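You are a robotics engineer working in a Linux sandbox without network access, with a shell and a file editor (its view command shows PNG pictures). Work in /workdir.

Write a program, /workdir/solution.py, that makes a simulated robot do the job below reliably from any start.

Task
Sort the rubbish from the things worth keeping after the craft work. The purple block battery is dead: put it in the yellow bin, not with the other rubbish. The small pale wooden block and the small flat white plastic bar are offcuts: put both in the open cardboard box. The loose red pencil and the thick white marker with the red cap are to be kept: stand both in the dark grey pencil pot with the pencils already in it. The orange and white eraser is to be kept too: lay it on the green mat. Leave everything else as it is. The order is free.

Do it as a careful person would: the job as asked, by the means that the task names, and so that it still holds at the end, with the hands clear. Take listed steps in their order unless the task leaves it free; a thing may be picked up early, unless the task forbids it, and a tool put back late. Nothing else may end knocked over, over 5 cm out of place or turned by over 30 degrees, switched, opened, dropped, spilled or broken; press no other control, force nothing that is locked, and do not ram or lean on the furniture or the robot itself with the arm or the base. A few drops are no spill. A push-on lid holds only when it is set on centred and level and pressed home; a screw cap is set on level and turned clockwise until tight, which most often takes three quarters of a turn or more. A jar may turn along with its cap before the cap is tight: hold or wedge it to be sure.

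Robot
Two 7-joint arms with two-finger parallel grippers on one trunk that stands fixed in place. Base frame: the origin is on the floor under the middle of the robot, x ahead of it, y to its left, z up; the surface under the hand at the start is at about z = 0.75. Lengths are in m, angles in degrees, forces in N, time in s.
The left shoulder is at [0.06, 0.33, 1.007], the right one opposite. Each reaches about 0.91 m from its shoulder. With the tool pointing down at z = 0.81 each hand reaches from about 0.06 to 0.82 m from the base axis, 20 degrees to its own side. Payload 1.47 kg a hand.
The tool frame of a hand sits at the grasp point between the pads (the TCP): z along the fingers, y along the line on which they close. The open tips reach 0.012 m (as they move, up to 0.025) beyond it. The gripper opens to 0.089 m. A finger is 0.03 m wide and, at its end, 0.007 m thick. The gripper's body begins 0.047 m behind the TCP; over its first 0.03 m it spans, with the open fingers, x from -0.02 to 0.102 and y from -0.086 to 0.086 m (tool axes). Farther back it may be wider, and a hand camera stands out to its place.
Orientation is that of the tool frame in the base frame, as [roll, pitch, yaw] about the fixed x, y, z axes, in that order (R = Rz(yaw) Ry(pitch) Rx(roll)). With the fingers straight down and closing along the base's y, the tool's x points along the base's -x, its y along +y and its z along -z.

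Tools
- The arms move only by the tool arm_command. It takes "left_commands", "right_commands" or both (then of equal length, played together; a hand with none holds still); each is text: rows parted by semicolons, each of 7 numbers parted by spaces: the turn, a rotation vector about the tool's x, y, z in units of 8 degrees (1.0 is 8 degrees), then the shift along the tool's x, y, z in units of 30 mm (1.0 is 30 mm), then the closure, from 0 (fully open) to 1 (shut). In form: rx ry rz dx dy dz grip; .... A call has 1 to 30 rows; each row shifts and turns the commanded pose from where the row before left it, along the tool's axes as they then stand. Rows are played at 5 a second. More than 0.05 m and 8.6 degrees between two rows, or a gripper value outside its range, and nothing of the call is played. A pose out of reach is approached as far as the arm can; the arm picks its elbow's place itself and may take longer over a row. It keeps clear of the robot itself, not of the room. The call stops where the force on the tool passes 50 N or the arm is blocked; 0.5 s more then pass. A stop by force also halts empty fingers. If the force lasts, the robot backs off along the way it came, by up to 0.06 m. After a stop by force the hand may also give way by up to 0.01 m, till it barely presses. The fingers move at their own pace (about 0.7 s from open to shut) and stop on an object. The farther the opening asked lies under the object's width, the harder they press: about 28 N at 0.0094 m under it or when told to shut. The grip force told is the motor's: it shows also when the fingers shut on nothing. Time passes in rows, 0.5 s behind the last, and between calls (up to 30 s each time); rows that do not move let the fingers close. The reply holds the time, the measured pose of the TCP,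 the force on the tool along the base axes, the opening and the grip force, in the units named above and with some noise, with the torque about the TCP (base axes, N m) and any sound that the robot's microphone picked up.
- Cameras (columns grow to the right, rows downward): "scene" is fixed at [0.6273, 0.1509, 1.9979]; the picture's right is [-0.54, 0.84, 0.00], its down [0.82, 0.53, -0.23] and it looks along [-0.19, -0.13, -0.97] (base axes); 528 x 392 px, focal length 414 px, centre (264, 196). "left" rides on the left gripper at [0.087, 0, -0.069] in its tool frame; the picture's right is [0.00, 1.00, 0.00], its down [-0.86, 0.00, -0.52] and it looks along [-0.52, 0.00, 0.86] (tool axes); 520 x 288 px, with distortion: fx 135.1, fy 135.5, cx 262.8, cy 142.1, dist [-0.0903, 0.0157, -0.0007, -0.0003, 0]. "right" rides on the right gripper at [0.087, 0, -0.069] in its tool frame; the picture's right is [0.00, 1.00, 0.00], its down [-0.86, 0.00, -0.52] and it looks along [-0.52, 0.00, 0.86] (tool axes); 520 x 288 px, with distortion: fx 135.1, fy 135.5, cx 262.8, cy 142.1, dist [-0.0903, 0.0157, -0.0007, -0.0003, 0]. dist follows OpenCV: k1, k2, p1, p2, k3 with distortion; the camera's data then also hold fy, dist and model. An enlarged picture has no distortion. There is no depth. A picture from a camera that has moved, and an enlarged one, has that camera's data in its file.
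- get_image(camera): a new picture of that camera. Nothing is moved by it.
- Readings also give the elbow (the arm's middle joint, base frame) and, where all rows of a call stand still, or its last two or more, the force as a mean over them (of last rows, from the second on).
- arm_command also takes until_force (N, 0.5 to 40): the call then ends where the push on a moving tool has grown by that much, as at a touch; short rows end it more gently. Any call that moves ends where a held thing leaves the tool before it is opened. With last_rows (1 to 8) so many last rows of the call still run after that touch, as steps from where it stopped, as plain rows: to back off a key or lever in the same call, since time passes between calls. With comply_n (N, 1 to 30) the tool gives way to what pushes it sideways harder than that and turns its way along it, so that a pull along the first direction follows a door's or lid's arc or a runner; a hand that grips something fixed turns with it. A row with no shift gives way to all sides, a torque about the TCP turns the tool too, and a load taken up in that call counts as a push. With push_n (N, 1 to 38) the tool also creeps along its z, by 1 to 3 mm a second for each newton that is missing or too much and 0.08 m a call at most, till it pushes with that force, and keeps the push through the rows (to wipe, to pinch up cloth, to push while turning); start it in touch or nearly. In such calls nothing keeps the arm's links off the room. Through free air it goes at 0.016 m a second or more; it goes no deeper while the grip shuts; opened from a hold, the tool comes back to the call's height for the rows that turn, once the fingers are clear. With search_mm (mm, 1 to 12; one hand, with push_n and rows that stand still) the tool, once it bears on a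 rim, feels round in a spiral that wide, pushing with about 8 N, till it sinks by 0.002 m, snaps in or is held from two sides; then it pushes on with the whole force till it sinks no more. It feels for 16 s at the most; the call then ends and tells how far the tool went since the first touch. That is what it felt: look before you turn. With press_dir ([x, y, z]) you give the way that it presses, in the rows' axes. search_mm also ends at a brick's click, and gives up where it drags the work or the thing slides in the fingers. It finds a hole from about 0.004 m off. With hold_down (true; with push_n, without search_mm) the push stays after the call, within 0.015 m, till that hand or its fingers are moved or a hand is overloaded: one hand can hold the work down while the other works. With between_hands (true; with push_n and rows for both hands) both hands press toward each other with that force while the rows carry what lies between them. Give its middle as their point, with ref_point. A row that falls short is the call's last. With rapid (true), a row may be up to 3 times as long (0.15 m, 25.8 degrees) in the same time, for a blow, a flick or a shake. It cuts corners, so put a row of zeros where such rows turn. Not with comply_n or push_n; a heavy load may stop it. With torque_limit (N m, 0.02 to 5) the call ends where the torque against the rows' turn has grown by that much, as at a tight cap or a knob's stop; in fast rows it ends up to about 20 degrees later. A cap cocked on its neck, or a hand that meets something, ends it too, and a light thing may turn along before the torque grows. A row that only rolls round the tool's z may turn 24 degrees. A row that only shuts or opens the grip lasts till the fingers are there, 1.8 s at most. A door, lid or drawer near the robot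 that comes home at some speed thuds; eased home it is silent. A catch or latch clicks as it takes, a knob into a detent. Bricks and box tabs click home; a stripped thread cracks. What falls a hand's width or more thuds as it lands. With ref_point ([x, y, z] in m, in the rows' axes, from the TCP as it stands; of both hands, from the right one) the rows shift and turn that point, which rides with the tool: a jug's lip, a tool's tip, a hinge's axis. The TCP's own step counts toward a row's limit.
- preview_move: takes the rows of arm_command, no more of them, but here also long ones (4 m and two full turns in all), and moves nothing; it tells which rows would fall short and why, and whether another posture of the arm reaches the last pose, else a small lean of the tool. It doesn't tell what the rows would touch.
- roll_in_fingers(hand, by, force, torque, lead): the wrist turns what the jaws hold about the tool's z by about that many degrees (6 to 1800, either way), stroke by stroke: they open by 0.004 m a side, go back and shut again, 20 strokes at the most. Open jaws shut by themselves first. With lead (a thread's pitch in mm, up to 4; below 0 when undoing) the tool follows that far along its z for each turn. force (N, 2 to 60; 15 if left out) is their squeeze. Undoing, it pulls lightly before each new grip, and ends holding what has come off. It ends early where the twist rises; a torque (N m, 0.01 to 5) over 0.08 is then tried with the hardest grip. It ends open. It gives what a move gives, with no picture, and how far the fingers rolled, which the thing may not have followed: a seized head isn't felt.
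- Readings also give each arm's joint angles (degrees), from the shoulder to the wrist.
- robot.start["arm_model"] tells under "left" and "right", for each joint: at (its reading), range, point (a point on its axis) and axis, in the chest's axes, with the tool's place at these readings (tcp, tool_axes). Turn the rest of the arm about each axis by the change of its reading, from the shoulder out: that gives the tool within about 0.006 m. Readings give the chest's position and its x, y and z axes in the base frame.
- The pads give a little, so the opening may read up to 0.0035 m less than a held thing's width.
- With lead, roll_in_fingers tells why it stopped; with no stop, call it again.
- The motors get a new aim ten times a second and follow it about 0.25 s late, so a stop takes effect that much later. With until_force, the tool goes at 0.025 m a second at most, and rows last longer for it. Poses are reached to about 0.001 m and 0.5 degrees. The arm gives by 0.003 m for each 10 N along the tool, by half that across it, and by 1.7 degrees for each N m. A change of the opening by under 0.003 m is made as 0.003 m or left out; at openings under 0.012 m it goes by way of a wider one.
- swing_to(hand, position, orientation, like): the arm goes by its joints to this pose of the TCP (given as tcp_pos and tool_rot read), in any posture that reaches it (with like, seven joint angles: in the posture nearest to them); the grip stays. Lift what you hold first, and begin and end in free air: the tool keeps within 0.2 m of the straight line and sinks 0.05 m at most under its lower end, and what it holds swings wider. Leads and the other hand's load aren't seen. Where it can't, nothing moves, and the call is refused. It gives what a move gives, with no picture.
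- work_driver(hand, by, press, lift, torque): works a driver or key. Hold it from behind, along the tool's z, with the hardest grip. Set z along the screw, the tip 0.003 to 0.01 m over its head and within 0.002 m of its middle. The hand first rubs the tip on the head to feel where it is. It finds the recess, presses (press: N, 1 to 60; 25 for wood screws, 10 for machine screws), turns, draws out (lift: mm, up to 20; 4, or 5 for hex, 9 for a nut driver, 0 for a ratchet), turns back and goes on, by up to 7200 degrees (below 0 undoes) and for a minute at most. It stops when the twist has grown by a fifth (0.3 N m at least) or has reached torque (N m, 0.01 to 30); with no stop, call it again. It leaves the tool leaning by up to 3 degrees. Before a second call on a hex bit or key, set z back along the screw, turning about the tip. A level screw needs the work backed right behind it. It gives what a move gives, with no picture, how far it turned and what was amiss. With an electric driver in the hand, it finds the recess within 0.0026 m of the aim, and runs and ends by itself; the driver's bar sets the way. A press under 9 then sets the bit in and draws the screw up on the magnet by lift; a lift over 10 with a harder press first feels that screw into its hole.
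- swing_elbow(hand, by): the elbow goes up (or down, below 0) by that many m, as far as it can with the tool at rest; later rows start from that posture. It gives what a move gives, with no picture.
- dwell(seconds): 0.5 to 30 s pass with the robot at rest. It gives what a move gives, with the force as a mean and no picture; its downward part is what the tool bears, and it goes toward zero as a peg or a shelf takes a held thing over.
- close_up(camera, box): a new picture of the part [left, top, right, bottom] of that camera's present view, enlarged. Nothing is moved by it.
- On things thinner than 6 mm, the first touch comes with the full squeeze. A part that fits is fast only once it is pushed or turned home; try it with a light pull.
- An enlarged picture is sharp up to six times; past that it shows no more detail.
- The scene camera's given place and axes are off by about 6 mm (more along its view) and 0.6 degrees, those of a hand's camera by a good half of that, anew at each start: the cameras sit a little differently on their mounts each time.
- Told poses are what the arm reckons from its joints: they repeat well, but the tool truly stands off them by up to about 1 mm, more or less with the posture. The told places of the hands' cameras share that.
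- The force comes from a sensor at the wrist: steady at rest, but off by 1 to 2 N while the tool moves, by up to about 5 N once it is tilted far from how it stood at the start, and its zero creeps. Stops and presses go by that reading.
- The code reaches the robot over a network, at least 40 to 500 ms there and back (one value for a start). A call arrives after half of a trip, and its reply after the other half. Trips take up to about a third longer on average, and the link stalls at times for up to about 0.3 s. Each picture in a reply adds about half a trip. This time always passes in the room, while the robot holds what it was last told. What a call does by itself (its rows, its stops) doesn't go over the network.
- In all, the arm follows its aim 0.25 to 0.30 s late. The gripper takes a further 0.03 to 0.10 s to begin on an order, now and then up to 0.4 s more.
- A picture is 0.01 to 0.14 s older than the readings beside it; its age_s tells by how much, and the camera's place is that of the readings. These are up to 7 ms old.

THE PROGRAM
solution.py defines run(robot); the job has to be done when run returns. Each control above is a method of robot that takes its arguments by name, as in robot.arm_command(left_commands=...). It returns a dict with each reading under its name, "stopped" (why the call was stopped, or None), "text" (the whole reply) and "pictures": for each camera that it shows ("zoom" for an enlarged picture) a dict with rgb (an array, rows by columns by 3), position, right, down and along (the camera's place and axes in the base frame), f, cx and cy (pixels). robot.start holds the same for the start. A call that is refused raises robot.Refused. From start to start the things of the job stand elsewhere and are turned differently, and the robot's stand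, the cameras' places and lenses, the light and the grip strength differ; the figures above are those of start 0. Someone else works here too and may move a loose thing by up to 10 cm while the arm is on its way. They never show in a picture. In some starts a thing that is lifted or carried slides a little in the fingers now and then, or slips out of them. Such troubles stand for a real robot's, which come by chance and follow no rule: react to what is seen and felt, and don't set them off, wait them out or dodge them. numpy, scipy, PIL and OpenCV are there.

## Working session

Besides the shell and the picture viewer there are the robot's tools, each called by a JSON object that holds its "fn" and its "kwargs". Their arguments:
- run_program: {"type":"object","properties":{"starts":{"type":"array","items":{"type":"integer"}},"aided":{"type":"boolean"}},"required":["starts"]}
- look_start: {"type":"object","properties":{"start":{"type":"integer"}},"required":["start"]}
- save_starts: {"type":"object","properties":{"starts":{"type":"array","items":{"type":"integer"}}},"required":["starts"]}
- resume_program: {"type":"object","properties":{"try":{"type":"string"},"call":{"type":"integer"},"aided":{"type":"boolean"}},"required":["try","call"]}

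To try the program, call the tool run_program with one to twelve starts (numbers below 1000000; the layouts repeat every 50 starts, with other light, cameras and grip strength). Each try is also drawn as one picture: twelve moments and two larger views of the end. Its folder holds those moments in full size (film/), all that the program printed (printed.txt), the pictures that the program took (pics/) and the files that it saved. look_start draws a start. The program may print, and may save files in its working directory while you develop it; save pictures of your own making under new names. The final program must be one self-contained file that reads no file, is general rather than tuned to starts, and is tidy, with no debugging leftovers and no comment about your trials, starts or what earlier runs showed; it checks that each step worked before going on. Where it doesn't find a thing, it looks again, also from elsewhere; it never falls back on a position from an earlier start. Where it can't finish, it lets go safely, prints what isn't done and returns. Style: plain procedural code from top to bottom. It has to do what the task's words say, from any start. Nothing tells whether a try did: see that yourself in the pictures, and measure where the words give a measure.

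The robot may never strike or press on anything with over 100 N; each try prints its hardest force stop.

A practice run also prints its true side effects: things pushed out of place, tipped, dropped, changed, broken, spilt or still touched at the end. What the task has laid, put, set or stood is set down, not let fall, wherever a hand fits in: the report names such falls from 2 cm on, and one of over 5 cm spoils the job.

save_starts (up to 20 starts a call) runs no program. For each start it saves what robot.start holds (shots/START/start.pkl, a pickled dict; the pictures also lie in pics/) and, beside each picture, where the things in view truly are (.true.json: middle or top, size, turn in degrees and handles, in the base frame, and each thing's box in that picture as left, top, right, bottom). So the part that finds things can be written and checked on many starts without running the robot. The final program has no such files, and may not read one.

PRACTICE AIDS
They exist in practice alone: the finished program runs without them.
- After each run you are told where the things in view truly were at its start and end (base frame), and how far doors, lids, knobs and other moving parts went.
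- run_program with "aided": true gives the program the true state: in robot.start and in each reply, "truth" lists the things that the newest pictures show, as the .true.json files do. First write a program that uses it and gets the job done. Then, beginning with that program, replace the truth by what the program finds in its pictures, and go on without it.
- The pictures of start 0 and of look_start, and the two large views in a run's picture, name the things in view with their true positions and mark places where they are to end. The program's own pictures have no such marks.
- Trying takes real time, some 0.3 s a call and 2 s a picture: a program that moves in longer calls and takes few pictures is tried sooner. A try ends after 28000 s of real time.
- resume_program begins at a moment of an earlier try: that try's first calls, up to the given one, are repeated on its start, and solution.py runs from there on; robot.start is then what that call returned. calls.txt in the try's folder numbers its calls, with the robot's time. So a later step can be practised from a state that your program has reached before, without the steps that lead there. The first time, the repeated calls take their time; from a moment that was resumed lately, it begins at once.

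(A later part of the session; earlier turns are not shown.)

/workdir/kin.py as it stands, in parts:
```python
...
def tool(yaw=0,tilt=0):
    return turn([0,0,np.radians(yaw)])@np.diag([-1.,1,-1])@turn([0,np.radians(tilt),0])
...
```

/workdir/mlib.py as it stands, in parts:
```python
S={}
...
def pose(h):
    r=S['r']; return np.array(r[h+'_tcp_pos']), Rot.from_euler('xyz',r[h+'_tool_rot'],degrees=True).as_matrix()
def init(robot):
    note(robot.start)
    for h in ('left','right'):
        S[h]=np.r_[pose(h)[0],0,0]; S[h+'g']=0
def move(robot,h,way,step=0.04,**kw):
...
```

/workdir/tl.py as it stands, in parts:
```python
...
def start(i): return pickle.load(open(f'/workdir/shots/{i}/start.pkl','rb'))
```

{"fn": "run_program", "kwargs": {"starts": [0], "aided": true}}

```text
start 0: the program ran to its end; ended at 22 s after 12 calls; force stops 0; side effects: none; picture: runs/006_start0/film.png
truly, at the start (base frame, m): block battery middle [0.459, 0.0, 0.774], turned 153.0 degrees; used battery bin middle [0.366, -0.356, 0.812], turned -122.0 degrees; beech block middle [0.3, -0.09, 0.754], turned 48.0 degrees; open cardboard box middle [0.412, 0.487, 0.82], turned -88.0 degrees; acrylic bar middle [0.65, 0.25, 0.755], turned -90.0 degrees; eraser middle [0.392, -0.019, 0.756], turned -90.0 degrees; craft mat middle [0.816, 0.05, 0.751], turned -90.0 degrees; blunt pencil middle [0.38, 0.158, 0.753], turned 147.0 degrees; pencil pot middle [0.53, 0.1, 0.797], turned -90.0 degrees; marker pen middle [0.517, -0.114, 0.759], turned 123.0 degrees; pencil middle [0.518, 0.117, 0.831], turned 153.0 degrees; pencil middle [0.517, 0.097, 0.82], turned -132.0 degrees; pencil middle [0.526, 0.082, 0.828], turned -76.0 degrees; pencil middle [0.535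, 0.115, 0.825], turned 107.0 degrees; pencil middle [0.545, 0.088, 0.83], turned -13.0 degrees; pencil middle [0.55, 0.102, 0.83], turned 38.0 degrees
truly, at the end (base frame, m): block battery middle [0.459, 0.0, 0.774], turned 153.0 degrees; used battery bin middle [0.366, -0.356, 0.812], turned -122.0 degrees; beech block middle [0.3, -0.09, 0.754], turned 48.0 degrees; open cardboard box middle [0.412, 0.487, 0.82], turned -88.0 degrees; acrylic bar middle [0.65, 0.25, 0.755], turned -90.0 degrees; eraser middle [0.392, -0.019, 0.756], turned -90.0 degrees; craft mat middle [0.816, 0.05, 0.751], turned -90.0 degrees; blunt pencil middle [0.38, 0.158, 0.753], turned 147.0 degrees; pencil pot middle [0.53, 0.1, 0.797], turned -90.0 degrees; marker pen middle [0.517, -0.114, 0.759], turned 123.0 degrees; pencil middle [0.55, 0.102, 0.83], turned 38.0 degrees; pencil middle [0.545, 0.088, 0.83], turned -13.0 degrees; pencil middle [0.518, 0.117, 0.831], turned 153.0 degrees; pencil middle [0.526, 0.082, 0.828], turned -76.0 degrees; pencil middle [0.535, 0.115, 0.825], turned 107.0 degrees; pencil middle [0.517, 0.097, 0.82], turned -132.0 degrees
left t 2.6 at [0.25   0.5501 1.1004] err [0.  0.1 0.4] 0.22 w 0.0888 0.1 F [0.0, -0.4, 0.4] q [  44  -72  -39  121  -42  117 -134] ez 1.1382 []
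right t 13.9 at [0.5505 0.0996 1.0994] err [ 0.5 -0.4 -0.6] 0.22 w 0.0888 0.0 F [-1.8, 1.3, -0.6] q [ 28  18  -6 106 104  72  54] ez 1.2711 []
right grip 0.018 0.0176 0.1 [-1.0, 1.6, -0.2]
right grip 0.04 0.0397 0.0 [-1.1, 1.4, -0.3]
```

```bash
cd /workdir; python3 - <<'E'
import pickle,cv2,numpy as np
out=pickle.load(open('runs/006_start0/hand.pkl','rb')); ims=[]
for i,(t,R,c) in enumerate(out):
    if i==2: continue
    ax=0 if i==3 else 1
    z,a=np.meshgrid(np.arange(-0.3,0.05,0.0005),np.arange(-0.14,0.14,0.0005))
    P=t+z[...,None]*R[:,2]+a[...,None]*R[:,ax]-c['position']
    u=c['cx']+c['f']*(P@c['right'])/(P@c['along']);v=c['cy']+c['f']*(P@c['down'])/(P@c['along'])
    im=cv2.remap(c['rgb'][:,:,::-1],u.astype('f'),v.astype('f'),cv2.INTER_CUBIC)
    im=(255*(im/255.)**0.7).astype('uint8'); ov=im.copy()
    for k in range(-30,6,2):
        x=int((k/100+0.3)/0.0005); cv2.line(ov,(x,0),(x,560),(0,255,255),1); cv2.putText(im,str(k),(x+2,12),0,0.4,(0,0,255))
    for k in range(-14,15,2):
        y=int((k/100+0.14)/0.0005); cv2.line(ov,(0,y),(700,y),(0,255,255),1); cv2.putText(im,'xy'[ax]+str(k),(0,y-2),0,0.4,(0,0,255))
    ims.append(cv2.addWeighted(im,0.8,ov,0.2,0)); print(R.T@(c['position']-t))
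cv2.imwrite('pics/z.png',np.vstack([np.hstack(ims[:2]),np.hstack(ims[2:])]))
E
```

```text
[-0.89874975 -0.07571503  0.04845927]
[-0.89921859 -0.08044832  0.05124457]
[-0.07575216  0.89952152  0.04960033]
[0.40839933 0.80512136 0.04996439]
```

View /workdir/pics/z.png

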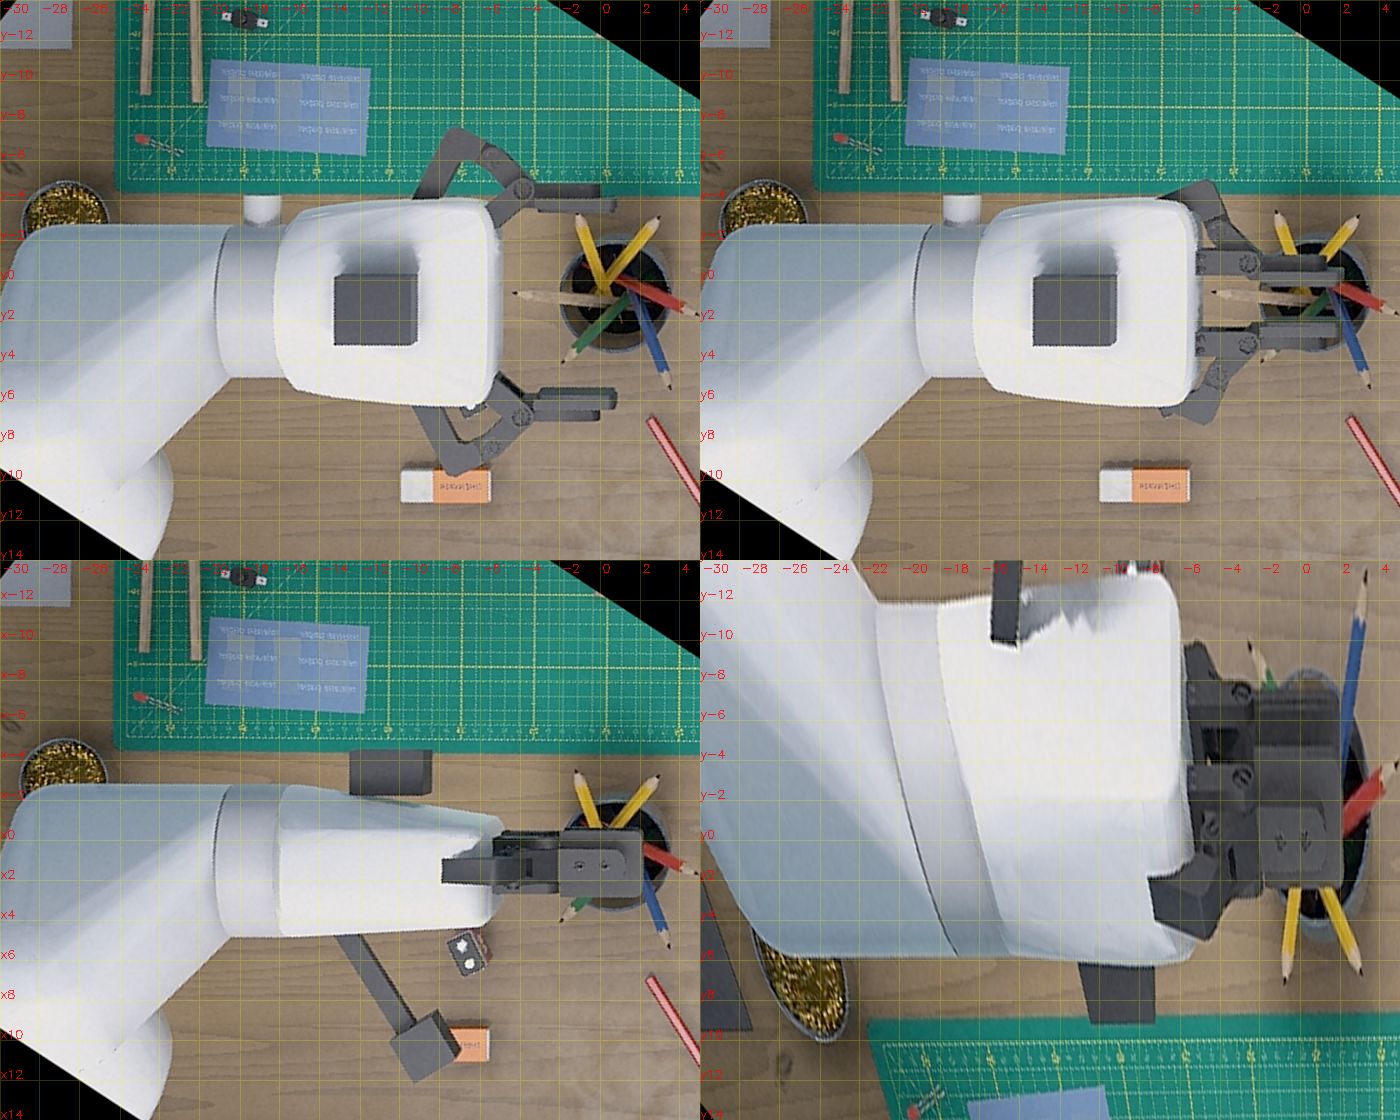

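```bash
cd /workdir; cat kin.py mlib.py > solution.py; cat >> solution.py <<'E'
import pickle
PARK={'left':[0.08,0.68,1.05,120,0],'right':[0.08,-0.68,1.05,-120,0]}
def run(robot):
    init(robot); D={'start':robot.start}
    T={t['name']:t for t in robot.start['truth']}
    def tr(r):
        for t in r.get('truth',[]):
            if t['name'] in T and t['name']!='pencil' and np.abs(np.array(t['centre'])-T[t['name']]['centre']).max()>0.003: print('MOVED',t['name'],T[t['name']]['centre'],t['centre'],S['r']['t'])
            T[t['name']]=t
    def shot(key,cam,box):
        r=robot.close_up(camera=cam,box=box); tr(r)
        c=dict(r['pictures']['zoom'],cam=cam,truth=r['truth'],T=dict(T))
        if cam!='scene': c['tcp'],c['R']=pose(cam)
        D.setdefault(key,[]).append(c)
    def zshot(key,cam,p,half):
        t,R=pose(cam); d=R.T@(np.array(p)-t)-[0.087,0,-0.069]; v=np.array([d[1],d@[-.856,0,-.517],d@[-.517,0,.856]]); W,H=520,288
        u,w=262.8+135*v[0]/v[2],142+135*v[1]/v[2]; r=half*135/v[2]
        shot(key,cam,[int(max(0,u-r*W/H)),int(max(0,w-r)),int(min(W,u+r*W/H)),int(min(H,w+r))])
    def park(h):
        s=1 if h=='left' else -1
        move(robot,h,[[0.36,0.42*s,1.08,60*s,0],PARK[h]])
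    park('left')
    for h,s in (('right',-1),('left',1)):
        for w in ([0.44,0.08,1.0,10,0],[0.5,0.08,1.05,90,15],[0.50,0.05,1.0,170,0],[0.46,0.1,1.0,230,-15]):
            move(robot,h,[[w[0],w[1]*s,w[2],w[3]*s,w[4]]]); shot('cal',h,[135,20,390,160])
        pot=np.array(T['pencil pot']['centre'])
        if h=='left':
            for yaw,dx,dy in ((180,0,0),(180,-0.09,0.05),(90,0.05,0.09)):
                R=tool(yaw,0); p=pot+[dx,dy,0]-R@[0.087,0,0]
                move(robot,h,[[p[0],p[1],0.98,yaw,0]]); zshot('pot',h,[pot[0],pot[1],0.86],0.085)
        for n in (['block battery','marker pen','eraser','used battery bin'] if h=='right' else ['blunt pencil','beech block','acrylic bar','open cardboard box']):
            if n not in T: continue
            c=T[n]['centre']
            if np.hypot(c[0]-0.06,c[1]-0.33*s)>0.62: continue
            yaw=s*((s*T[n]['yaw']-30)%180+30)
            big=T[n]['size'][1]>0.1
            move(robot,h,[[c[0],c[1],1.06 if big else 0.97,yaw,0]])
            if big: shot(n,h,[105,5,420,180])
            else: zshot(n,h,c,0.11)
        park(h)
    c=robot.start['pictures']['scene']
    shot('whole','scene',[0,0,528,392])
    k=1000/c['f']; w,hh=528/k,392/k
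    g=np.array([[x,y,0.75] for x in np.arange(0.2,0.8,0.02) for y in np.arange(-0.45,0.45,0.02)])-c['position']
    u=c['cx']+c['f']*(g@c['right'])/(g@c['along']);v=c['cy']+c['f']*(g@c['down'])/(g@c['along'])
    u0,u1,v0,v1=max(0,u.min()),min(528,u.max()),max(0,v.min()),min(392,v.max())
    for a in np.linspace(u0,max(u0,u1-w),int(np.ceil((u1-u0)/w))):
        for b in np.linspace(v0,max(v0,v1-hh),int(np.ceil((v1-v0)/hh))):
            if ((u>a)&(u<a+w)&(v>b)&(v<b+hh)).any(): shot('tiles','scene',[int(a),int(b),int(min(528,a+w)),int(min(392,b+hh))])
    for n in ('used battery bin','open cardboard box'):
        p=np.array(T[n]['centre'])-c['position']; u=c['cx']+c['f']*(p@c['right'])/(p@c['along']);v=c['cy']+c['f']*(p@c['down'])/(p@c['along'])
        shot('s '+n,'scene',[int(max(0,u-w/2)),int(max(0,v-hh/2)),int(min(528,u+w/2)),int(min(392,v+hh/2))])
    pickle.dump(D,open('data.pkl','wb'))
E
```

```text
(no output)
```

{"fn": "run_program", "kwargs": {"starts": [0,1,2,3], "aided": true}}

```text
start 0: the program ran to its end; ended at 74 s after 48 calls; force stops 0; side effects: none; picture: runs/007_start0/film.png
truly, at the start (base frame, m): block battery middle [0.459, 0.0, 0.774], turned 153.0 degrees; used battery bin middle [0.366, -0.356, 0.812], turned -122.0 degrees; beech block middle [0.3, -0.09, 0.754], turned 48.0 degrees; open cardboard box middle [0.412, 0.487, 0.82], turned -88.0 degrees; acrylic bar middle [0.65, 0.25, 0.755], turned -90.0 degrees; eraser middle [0.392, -0.019, 0.756], turned -90.0 degrees; craft mat middle [0.816, 0.05, 0.751], turned -90.0 degrees; blunt pencil middle [0.38, 0.158, 0.753], turned 147.0 degrees; pencil pot middle [0.53, 0.1, 0.797], turned -90.0 degrees; marker pen middle [0.517, -0.114, 0.759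], turned 123.0 degrees; pencil middle [0.518, 0.117, 0.831], turned 153.0 degrees; pencil middle [0.517, 0.097, 0.82], turned -132.0 degrees; pencil middle [0.526, 0.082, 0.828], turned -76.0 degrees; pencil middle [0.535, 0.115, 0.825], turned 107.0 degrees; pencil middle [0.545, 0.088, 0.83], turned -13.0 degrees; pencil middle [0.55, 0.102, 0.83], turned 38.0 degrees
truly, at the end (base frame, m): block battery middle [0.459, 0.0, 0.774], turned 153.0 degrees; used battery bin middle [0.366, -0.356, 0.812], turned -122.0 degrees; beech block middle [0.3, -0.09, 0.754], turned 48.0 degrees; open cardboard box middle [0.412, 0.487, 0.82], turned -88.0 degrees; acrylic bar middle [0.65, 0.25, 0.755], turned -90.0 degrees; eraser middle [0.392, -0.019, 0.756], turned -90.0 degrees; craft mat middle [0.816, 0.05, 0.751], turned -90.0 degrees; blunt pencil middle [0.38, 0.158, 0.753], turned 147.0 degrees; pencil pot middle [0.53, 0.1, 0.797], turned -90.0 degrees; marker pen middle [0.517, -0.114, 0.759], turned 123.0 degrees
truly, parts that move: shavings drawer slides from 0 (shut) to 48 (open) mm: -0 at the start, -0 to -0 on the way, -0 at the end
0.1 w 0.0888 0.0 F [0.3, -0.1, 0.0] q [ 60  10 -22 105   4  66  64] ez 1.287 []
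right t 22.5 at [ 0.5164 -0.1139  0.9708] err [-0.6  0.1  0.8] 0.22 w 0.0888 0.0 F [0.0, 0.2, 0.3] q [ 40   7 -15 108   2  65 -99] ez 1.2921 []
MOVED tape strip [0.649, -0.097, 0.754] [0.651, -0.13, 0.754] 22.5
MOVED tape strip [0.651, -0.13, 0.754] [0.653, -0.163, 0.754] 22.5
right t 24.3 at [ 0.3919 -0.0194  0.9688] err [-0.1 -0.4 -1.2] 0.51 w 0.0888 0.0 F [-0.1, -0.3, 0.2] q [ 49  -3  -5 120  -1  63 -46] ez 1.3018 []
right t 27.2 at [ 0.3661 -0.356   1.0588] err [ 0.1  0.  -1.2] 0.41 w 0.0888 0.1 F [-0.2, 0.3, 0.0] q [ 26 -37 -23 132 -13  84 -48] ez 1.2701 []
right t 32.0 at [ 0.0812 -0.6809  1.0508] err [ 1.2 -0.9  0.8] 0.49 w 0.0888 0.2 F [0.5, 0.3, 0.4] q [   4  -65  -52  122  -47  104 -100] ez 1.1599 []
left t 37.0 at [0.4401 0.0819 1.0014] err [0.1 1.9 1.4] 0.22 w 0.0888 0.0 F [-0.4, 0.3, 0.1] q [  68   -5  -34  116   -3   68 -134] ez 1.303 []
left t 40.8 at [0.4998 0.0791 1.0498] err [-0.2 -0.9 -0.2] 0.19 w 0.0888 0.0 F [-0.2, -0.1, 0.3] q [ 60   0 -36 106  15  69 -71] ez 1.3 []
left t 43.8 at [0.5006 0.05   0.9997] err [ 0.6  0.  -0.3] 0.55 w 0.0888 0.1 F [-0.2, 0.3, 0.2] q [ 68  11 -39 101   7  70  18] ez 1.2871 []
left t 46.6 at [0.4596 0.1003 0.9996] err [-0.4  0.3 -0.4] 0.39 w 0.0888 0.0 F [0.0, -0.1, 0.3] q [ 66   0 -43 111  15  74  68] ez 1.2999 []
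left t 48.9 at [0.4431 0.1003 0.9808] err [0.1 0.3 0.8] 0.44 w 0.0888 0.0 F [0.2, 0.0, 0.2] q [ 68  -6 -36 120  -3  65  34] ez 1.3029 []
left t 50.5 at [0.3532 0.1503 0.9797] err [ 0.2  0.3 -0.3] 0.33 w 0.0888 0.1 F [0.3, -0.3, 0.1] q [ 68 -30 -32 139 -17  68  47] ez 1.2831 []
left t 54.0 at [0.5804 0.276  0.9792] err [ 0.4 -1.  -0.8] 0.4 w 0.0888 0.0 F [-0.3, -0.1, 0.5] q [ 125  -25 -108  102  -25   72  -66] ez 1.2651 []
left t 56.5 at [0.3796 0.1583 0.9693] err [-0.4  0.3 -0.7] 0.6 w 0.0888 0.1 F [0.1, -0.2, 0.2] q [ 73 -28 -40 137 -20  66  12] ez 1.2849 []
left t 60.9 at [ 0.2994 -0.0892  0.9722] err [-0.6  0.8  2.2] 0.32 w 0.0888 0.2 F [0.2, 0.2, 0.0] q [101   3 -42 113   3  65 -74] ez 1.2971 []
left t 65.1 at [0.6513 0.2476 0.9688] err [ 1.3 -2.4 -1.2] 0.36 w 0.0888 0.0 F [-0.2, 0.0, 0.0] q [  47   36  -55   82   30   77 -100] ez 1.2259 []
left t 67.9 at [0.4105 0.4871 1.0576] err [-1.5  0.1 -2.4] 0.17 w 0.0888 0.1 F [0.0, 0.2, 0.3] q [ 47 -38 -53 119 -29  86 -85] ez 1.259 []
left t 72.6 at [0.0808 0.6802 1.0497] err [ 0.8  0.2 -0.3] 0.1 w 0.0888 0.1 F [0.0, 0.2, 0.1] q [ 10 -72 -50 122 -51 111 -95] ez 1.1311 []

start 1: the program ran to its end; ended at 96 s after 48 calls; force stops 0; side effects: none; picture: runs/007_start1/film.png
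truly, at the start (base frame, m): block battery middle [0.236, 0.021, 0.774], turned -33.0 degrees; used battery bin middle [0.332, -0.42, 0.812], turned -147.0 degrees; beech block middle [0.254, -0.161, 0.754], turned -166.0 degrees; open cardboard box middle [0.318, 0.535, 0.82], turned -109.0 degrees; acrylic bar middle [0.6, 0.25, 0.755], turned -90.0 degrees; eraser middle [0.379, 0.041, 0.756], turned -29.0 degrees; craft mat middle [0.766, 0.05, 0.751], turned -90.0 degrees; blunt pencil middle [0.33, 0.255, 0.753], turned 132.0 degrees; pencil pot middle [0.48, 0.1, 0.797], turned -90.0 degrees; marker pen middle [0.499, -0.106, 0.759], turned 65.0 degrees; pencil middle [0.476, 0.082, 0.828], turned -76.0 degrees; pencil middle [0.495, 0.088, 0.83], turned -13.0 degrees; pencil middle [0.468, 0.117, 0.831], turned 153.0 degrees; pencil middle [0.5, 0.102, 0.83], turned 38.0 degrees; pencil middle [0.467, 0.097, 0.82], turned -132.0 degrees; pencil middle [0.485, 0.115, 0.825], turned 107.0 degrees
truly, at the end (base frame, m): block battery middle [0.236, 0.021, 0.774], turned -33.0 degrees; used battery bin middle [0.332, -0.42, 0.812], turned -147.0 degrees; beech block middle [0.254, -0.161, 0.754], turned -166.0 degrees; open cardboard box middle [0.318, 0.535, 0.82], turned -109.0 degrees; acrylic bar middle [0.6, 0.25, 0.755], turned -90.0 degrees; eraser middle [0.379, 0.041, 0.756], turned -29.0 degrees; craft mat middle [0.766, 0.05, 0.751], turned -90.0 degrees; blunt pencil middle [0.33, 0.255, 0.753], turned 132.0 degrees; pencil pot middle [0.48, 0.1, 0.797], turned -90.0 degrees; marker pen middle [0.499, -0.106, 0.759], turned 65.0 degrees
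.1  1.  -0.3] 0.24 w 0.0888 0.1 F [-0.1, 0.2, 0.2] q [ 55 -15   8 132   2  63 -85] ez 1.3037 []
right t 29.3 at [ 0.5    -0.1056  0.9689] err [ 1.   0.4 -1.1] 0.37 w 0.0888 0.0 F [0.3, 0.3, 0.0] q [ 33   5  -7 111   0  65 -38] ez 1.2951 []
MOVED tape strip [0.599, -0.097, 0.754] [0.601, -0.13, 0.754] 29.3
MOVED tape strip [0.601, -0.13, 0.754] [0.603, -0.163, 0.754] 29.3
right t 33.7 at [0.378  0.0406 0.9703] err [-1.  -0.4  0.3] 0.22 w 0.0888 0.0 F [0.1, -0.1, 0.1] q [ 46   4   4 112   0  64  78] ez 1.296 []
right t 38.4 at [ 0.3324 -0.4196  1.0594] err [ 0.4  0.4 -0.6] 0.36 w 0.0888 0.0 F [0.2, 0.1, -0.1] q [ 38 -51 -36 133 -27  92 -20] ez 1.224 []
right t 44.5 at [ 0.0798 -0.6807  1.0474] err [-0.2 -0.7 -2.6] 0.3 w 0.0888 0.0 F [0.2, 0.1, -0.2] q [ 21 -84 -46 120 -58 123 -87] ez 1.0752 []
left t 49.8 at [0.437  0.0798 1.001 ] err [-3.  -0.2  1. ] 0.22 w 0.0888 0.1 F [0.2, 0.0, 0.2] q [  47   -5  -13  116   -1   68 -135] ez 1.303 []
left t 54.3 at [0.5008 0.0791 1.0499] err [ 0.8 -0.9 -0.1] 0.32 w 0.0888 0.1 F [0.1, -0.1, 0.3] q [ 40   0 -17 106  15  69 -71] ez 1.3 []
left t 58.0 at [0.5003 0.0497 0.9999] err [ 0.3 -0.3 -0.1] 0.42 w 0.0888 0.1 F [0.2, 0.4, 0.5] q [ 44   9 -12 101   2  70  22] ez 1.2879 []
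left t 61.4 at [0.4598 0.1002 0.9994] err [-0.2  0.2 -0.6] 0.25 w 0.0888 0.0 F [0.0, 0.2, -0.7] q [ 40   0 -17 111  15  74  68] ez 1.3 []
left t 64.5 at [0.3923 0.1003 0.9808] err [-0.7  0.3  0.8] 0.33 w 0.0888 0.0 F [0.2, 0.3, 0.4] q [ 52 -14 -16 128  -4  65  38] ez 1.304 []
left t 66.8 at [0.3033 0.1495 0.9799] err [ 0.3 -0.5 -0.1] 0.4 w 0.0888 0.2 F [0.2, 0.0, 0.4] q [ 49 -35 -11 145  -6  69  43] ez 1.2769 []
left t 71.0 at [0.5305 0.2766 0.9794] err [ 0.5 -0.4 -0.6] 0.22 w 0.0888 0.1 F [-0.1, -0.3, 0.4] q [ 59   0 -53 114   1  65 -84] ez 1.3 []
left t 73.8 at [0.3293 0.256  0.9695] err [-0.7  1.  -0.5] 0.66 w 0.0888 0.1 F [-0.1, 0.4, 0.2] q [ 46 -44 -25 150 -18  72 -14] ez 1.252 []
left t 77.8 at [ 0.2523 -0.1623  0.9721] err [-1.7 -1.3  2.1] 0.58 w 0.0888 0.0 F [-0.2, 0.5, -0.4] q [ 59  11  10 103  -2  66  84] ez 1.285 []
left t 82.3 at [0.5994 0.2525 0.971 ] err [-0.6  2.5  1. ] 0.32 w 0.0888 0.1 F [-0.3, 0.3, 0.1] q [ 25  15 -19  98   5  68 -85] ez 1.277 []
left t 86.8 at [0.3183 0.5334 1.0593] err [ 0.3 -1.6 -0.7] 0.28 w 0.0888 0.0 F [0.1, 0.2, 0.3] q [   8  -38  -34  128  -20   84 -127] ez 1.2651 []
left t 91.2 at [0.0794 0.6808 1.0503] err [-0.6  0.8  0.3] 0.32 w 0.0888 0.0 F [0.4, 0.2, 0.4] q [ -14  -47  -50  125  -34   91 -113] ez 1.2311 []

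start 2: the program ran to its end; ended at 82 s after 48 calls; force stops 0; side effects: none; picture: runs/007_start2/film.png
truly, at the start (base frame, m): block battery middle [0.458, -0.097, 0.774], turned 95.0 degrees; used battery bin middle [0.328, -0.382, 0.812], turned -175.0 degrees; beech block middle [0.403, -0.192, 0.754], turned -133.0 degrees; open cardboard box middle [0.385, 0.469, 0.82], turned -174.0 degrees; acrylic bar middle [0.65, 0.25, 0.755], turned -90.0 degrees; eraser middle [0.289, -0.05, 0.756], turned -113.0 degrees; craft mat middle [0.816, 0.05, 0.751], turned -90.0 degrees; blunt pencil middle [0.336, 0.097, 0.753], turned 133.0 degrees; pencil pot middle [0.53, 0.1, 0.797], turned -90.0 degrees; marker pen middle [0.51, -0.16, 0.759], turned 22.0 degrees; pencil middle [0.518, 0.117, 0.831], turned 153.0 degrees; pencil middle [0.526, 0.082, 0.828], turned -76.0 degrees; pencil middle [0.535, 0.115, 0.825], turned 107.0 degrees; pencil middle [0.545, 0.088, 0.83], turned -13.0 degrees; pencil middle [0.55, 0.102, 0.83], turned 38.0 degrees
truly, at the end (base frame, m): block battery middle [0.458, -0.097, 0.774], turned 95.0 degrees; used battery bin middle [0.328, -0.382, 0.812], turned -175.0 degrees; beech block middle [0.403, -0.192, 0.754], turned -133.0 degrees; open cardboard box middle [0.385, 0.469, 0.82], turned -174.0 degrees; acrylic bar middle [0.65, 0.25, 0.755], turned -90.0 degrees; eraser middle [0.289, -0.05, 0.756], turned -113.0 degrees; craft mat middle [0.816, 0.05, 0.751], turned -90.0 degrees; blunt pencil middle [0.336, 0.097, 0.753], turned 133.0 degrees; pencil pot middle [0.53, 0.1, 0.797], turned -90.0 degrees; marker pen middle [0.51, -0.16, 0.759], turned 22.0 degrees
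4 0.3] 0.5 w 0.0887 0.0 F [0.0, 0.2, -0.5] q [ 68  11 -38 101   7  70  18] ez 1.2869 []
right t 16.4 at [ 0.4598 -0.1005  1.0002] err [-0.2 -0.5  0.2] 0.53 w 0.0887 0.0 F [-0.3, 0.4, 0.1] q [ 65   1 -42 111  16  74  67] ez 1.3001 []
right t 21.6 at [ 0.4583 -0.0963  0.9697] err [ 0.3  0.7 -0.3] 0.22 w 0.0887 0.1 F [-0.1, 0.1, 0.1] q [ 61  -2 -30 118  -1  63 -64] ez 1.3011 []
right t 24.8 at [ 0.5102 -0.1612  0.9696] err [ 0.2 -1.2 -0.4] 0.46 w 0.0887 0.0 F [-0.2, 0.1, -0.1] q [ 53   3 -33 114   2  64  -2] ez 1.2981 []
right t 27.3 at [ 0.2873 -0.0508  0.9696] err [-1.7 -0.8 -0.4] 0.44 w 0.0887 0.1 F [-0.1, 0.1, -0.4] q [ 70 -22 -17 138  -7  64 -10] ez 1.297 []
right t 31.1 at [ 0.3283 -0.3818  1.0587] err [ 0.3  0.2 -1.3] 0.17 w 0.0887 0.1 F [0.1, -0.2, 0.1] q [ 36 -50 -30 135 -22  90  10] ez 1.231 []
right t 38.2 at [ 0.0803 -0.6802  1.0493] err [ 0.3 -0.2 -0.7] 0.17 w 0.0887 0.1 F [0.0, -0.2, -0.1] q [ 25 -87 -44 120 -60 127 -84] ez 1.06 []
left t 43.4 at [0.4406 0.0809 1.0008] err [0.6 0.9 0.8] 0.24 w 0.0887 0.0 F [0.1, -0.1, -0.2] q [  57   -4  -23  116   -2   68 -136] ez 1.3029 []
left t 47.5 at [0.4997 0.0793 1.05  ] err [-0.3 -0.7  0. ] 0.5 w 0.0887 0.1 F [-0.2, -0.1, 0.1] q [ 50   0 -26 106  14  68 -70] ez 1.3 []
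left t 51.0 at [0.5006 0.0496 1.0001] err [ 0.6 -0.4  0.1] 0.32 w 0.0887 0.1 F [-0.5, 0.3, 0.1] q [ 58  10 -28 100   5  71  19] ez 1.2869 []
left t 54.0 at [0.4598 0.1002 0.9999] err [-0.2  0.2 -0.1] 0.34 w 0.0887 0.0 F [0.0, 0.2, -0.1] q [ 54   0 -32 112  15  73  68] ez 1.3001 []
left t 56.7 at [0.4427 0.0994 0.9792] err [-0.3 -0.6 -0.8] 0.62 w 0.0887 0.0 F [-0.1, 0.1, 0.0] q [ 57  -5 -25 120  -2  65  33] ez 1.303 []
left t 58.7 at [0.3532 0.1506 0.9807] err [0.2 0.6 0.7] 0.33 w 0.0887 0.0 F [-0.3, 0.1, 0.2] q [ 58 -28 -23 139 -11  67  42] ez 1.2891 []
left t 62.5 at [0.5798 0.2771 0.9796] err [-0.2  0.1 -0.4] 0.28 w 0.0887 0.0 F [-0.2, 0.1, 0.2] q [ 56  16 -56 102  14  69 -94] ez 1.2801 []
left t 65.2 at [0.336  0.0968 0.9691] err [ 0.  -0.2 -0.9] 0.57 w 0.0887 0.0 F [-0.1, 0.3, 0.2] q [ 70 -24 -27 138 -12  64   4] ez 1.2942 []
left t 68.2 at [0.6512 0.2493 0.9696] err [ 1.2 -0.7 -0.4] 0.3 w 0.0887 0.0 F [0.0, 0.1, 0.9] q [ 40  32 -44  82  22  75 -96] ez 1.2359 []
left t 71.9 at [0.3842 0.4698 1.0602] err [-0.8  0.8  0.2] 0.2 w 0.0887 0.0 F [-0.3, 0.1, 0.4] q [ 33 -36 -42 124 -23  85   6] ez 1.2671 []
left t 78.4 at [0.0799 0.681  1.0518] err [-0.1  1.   1.8] 0.2 w 0.0887 0.1 F [0.3, 0.1, 0.0] q [ 20 -82 -46 120 -58 122 -88] ez 1.083 []

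start 3: the program ran to its end; ended at 73 s after 48 calls; force stops 0; side effects: none; picture: runs/007_start3/film.png
truly, at the start (base frame, m): block battery middle [0.385, 0.035, 0.774], turned 95.0 degrees; used battery bin middle [0.387, -0.424, 0.812], turned -159.0 degrees; beech block middle [0.485, 0.152, 0.754], turned 13.0 degrees; open cardboard box middle [0.396, 0.387, 0.82], turned 175.0 degrees; acrylic bar middle [0.65, 0.2, 0.755], turned -90.0 degrees; eraser middle [0.438, -0.169, 0.756], turned 56.0 degrees; craft mat middle [0.816, 0.0, 0.751], turned -90.0 degrees; blunt pencil middle [0.364, -0.025, 0.753], turned -174.0 degrees; pencil pot middle [0.53, 0.05, 0.797], turned -90.0 degrees; marker pen middle [0.549, -0.185, 0.759], turned -65.0 degrees; pencil middle [0.518, 0.067, 0.831], turned 153.0 degrees; pencil middle [0.535, 0.065, 0.825], turned 107.0 degrees; pencil middle [0.517, 0.047, 0.82], turned -132.0 degrees; pencil middle [0.526, 0.032, 0.828], turned -76.0 degrees; pencil middle [0.55, 0.052, 0.83], turned 38.0 degrees; pencil middle [0.545, 0.038, 0.83], turned -13.0 degrees
truly, at the end (base frame, m): block battery middle [0.385, 0.035, 0.774], turned 95.0 degrees; used battery bin middle [0.387, -0.424, 0.812], turned -159.0 degrees; beech block middle [0.485, 0.152, 0.754], turned 13.0 degrees; open cardboard box middle [0.396, 0.387, 0.82], turned 175.0 degrees; acrylic bar middle [0.65, 0.2, 0.755], turned -90.0 degrees; eraser middle [0.438, -0.169, 0.756], turned 56.0 degrees; craft mat middle [0.816, 0.0, 0.751], turned -90.0 degrees; blunt pencil middle [0.364, -0.025, 0.753], turned -174.0 degrees; pencil pot middle [0.53, 0.05, 0.797], turned -90.0 degrees; marker pen middle [0.549,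 -0.185, 0.759], turned -65.0 degrees
truly, parts that move: tester button slides from 0 (shut) to 2 (open) mm: -0 at the start, -0 to -0 on the way, -0 at the end
4 0.2 0.4] 0.14 w 0.0887 0.1 F [0.2, -0.3, 0.0] q [ 61   4 -13 112   1  64 -48] ez 1.2959 []
right t 21.4 at [ 0.5483 -0.1849  0.9704] err [-0.7  0.1  0.4] 0.0 w 0.0887 0.1 F [-0.2, 0.4, 0.8] q [  47    9  -33  107    5   65 -102] ez 1.29 []
MOVED tape strip [0.651, -0.18, 0.754] [0.653, -0.213, 0.754] 21.4
MOVED tape strip [0.653, -0.213, 0.754] [0.649, -0.147, 0.754] 21.4
right t 23.7 at [ 0.4385 -0.1694  0.9685] err [ 0.5 -0.4 -1.5] 0.51 w 0.0887 0.0 F [0.5, 0.0, 0.0] q [ 49 -12 -25 129  -6  62 -28] ez 1.3029 []
right t 26.6 at [ 0.3877 -0.4232  1.061 ] err [0.7 0.8 1. ] 0.36 w 0.0887 0.1 F [0.2, -0.1, 0.1] q [ 30 -34 -34 126 -19  84 -18] ez 1.274 []
right t 32.1 at [ 0.0804 -0.681   1.0503] err [ 0.4 -1.   0.3] 0.37 w 0.0887 0.0 F [0.2, 0.0, 0.0] q [ 12 -75 -50 121 -53 114 -93] ez 1.1169 []
left t 37.1 at [0.4408 0.0812 0.9992] err [ 0.8  1.2 -0.8] 0.24 w 0.0887 0.0 F [0.1, 0.2, -0.3] q [  47   -4  -14  116   -1   68 -136] ez 1.3031 []
left t 40.0 at [0.5006 0.0808 1.0503] err [0.6 0.8 0.3] 0.39 w 0.0887 0.1 F [-0.2, 0.0, -0.1] q [ 40   0 -17 106  14  69 -71] ez 1.3 []
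left t 42.9 at [0.5004 0.0497 0.9998] err [ 0.4 -0.3 -0.2] 0.37 w 0.0887 0.1 F [0.0, 0.2, -0.1] q [ 44   9 -12 101   2  70  22] ez 1.2882 []
left t 46.2 at [0.4593 0.0988 0.9995] err [-0.7 -1.2 -0.5] 0.22 w 0.0887 0.0 F [-0.1, -0.1, -0.1] q [ 40   0 -16 111  15  73  68] ez 1.3002 []
left t 48.3 at [0.4424 0.0499 0.9799] err [-0.6 -0.1 -0.1] 0.32 w 0.0887 0.1 F [0.0, 0.1, 0.0] q [ 45   0  -9 114   0  65  36] ez 1.2999 []
left t 49.9 at [0.3536 0.1004 0.9798] err [ 0.6  0.4 -0.2] 0.45 w 0.0887 0.1 F [0.3, 0.1, 0.1] q [ 51 -20 -12 134  -4  65  42] ez 1.3002 []
left t 53.2 at [0.5803 0.2263 0.9802] err [ 0.3 -0.7  0.2] 0.32 w 0.0887 0.0 F [0.5, 0.2, 0.0] q [ 42  14 -35 101   8  69 -84] ez 1.2822 []
left t 56.6 at [ 0.3638 -0.0252  0.9694] err [-0.2 -0.2 -0.6] 0.2 w 0.0887 0.1 F [-0.2, -0.1, -0.1] q [ 64   0 -15 117   0  63  56] ez 1.3001 []
left t 58.5 at [0.4846 0.1524 0.9697] err [-0.4  0.4 -0.3] 0.28 w 0.0887 0.1 F [0.2, 0.4, -0.1] q [ 50  -2 -27 118  -1  64  36] ez 1.3009 []
left t 62.0 at [0.6501 0.1999 0.9698] err [ 0.1 -0.1 -0.2] 0.41 w 0.0887 0.2 F [-0.1, 0.0, 0.3] q [ 30  28 -24  81  12  73 -84] ez 1.243 []
left t 65.3 at [0.3962 0.3876 1.0609] err [0.2 0.6 0.9] 0.3 w 0.0887 0.0 F [-0.1, 0.2, 0.0] q [ 25 -31 -27 126 -14  82  -1] ez 1.2831 []
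left t 72.0 at [0.0827 0.6811 1.0497] err [ 2.7  1.1 -0.3] 0.55 w 0.0887 0.0 F [-0.1, -0.1, -0.3] q [ 11 -72 -50 121 -52 112 -94] ez 1.1272 []
```

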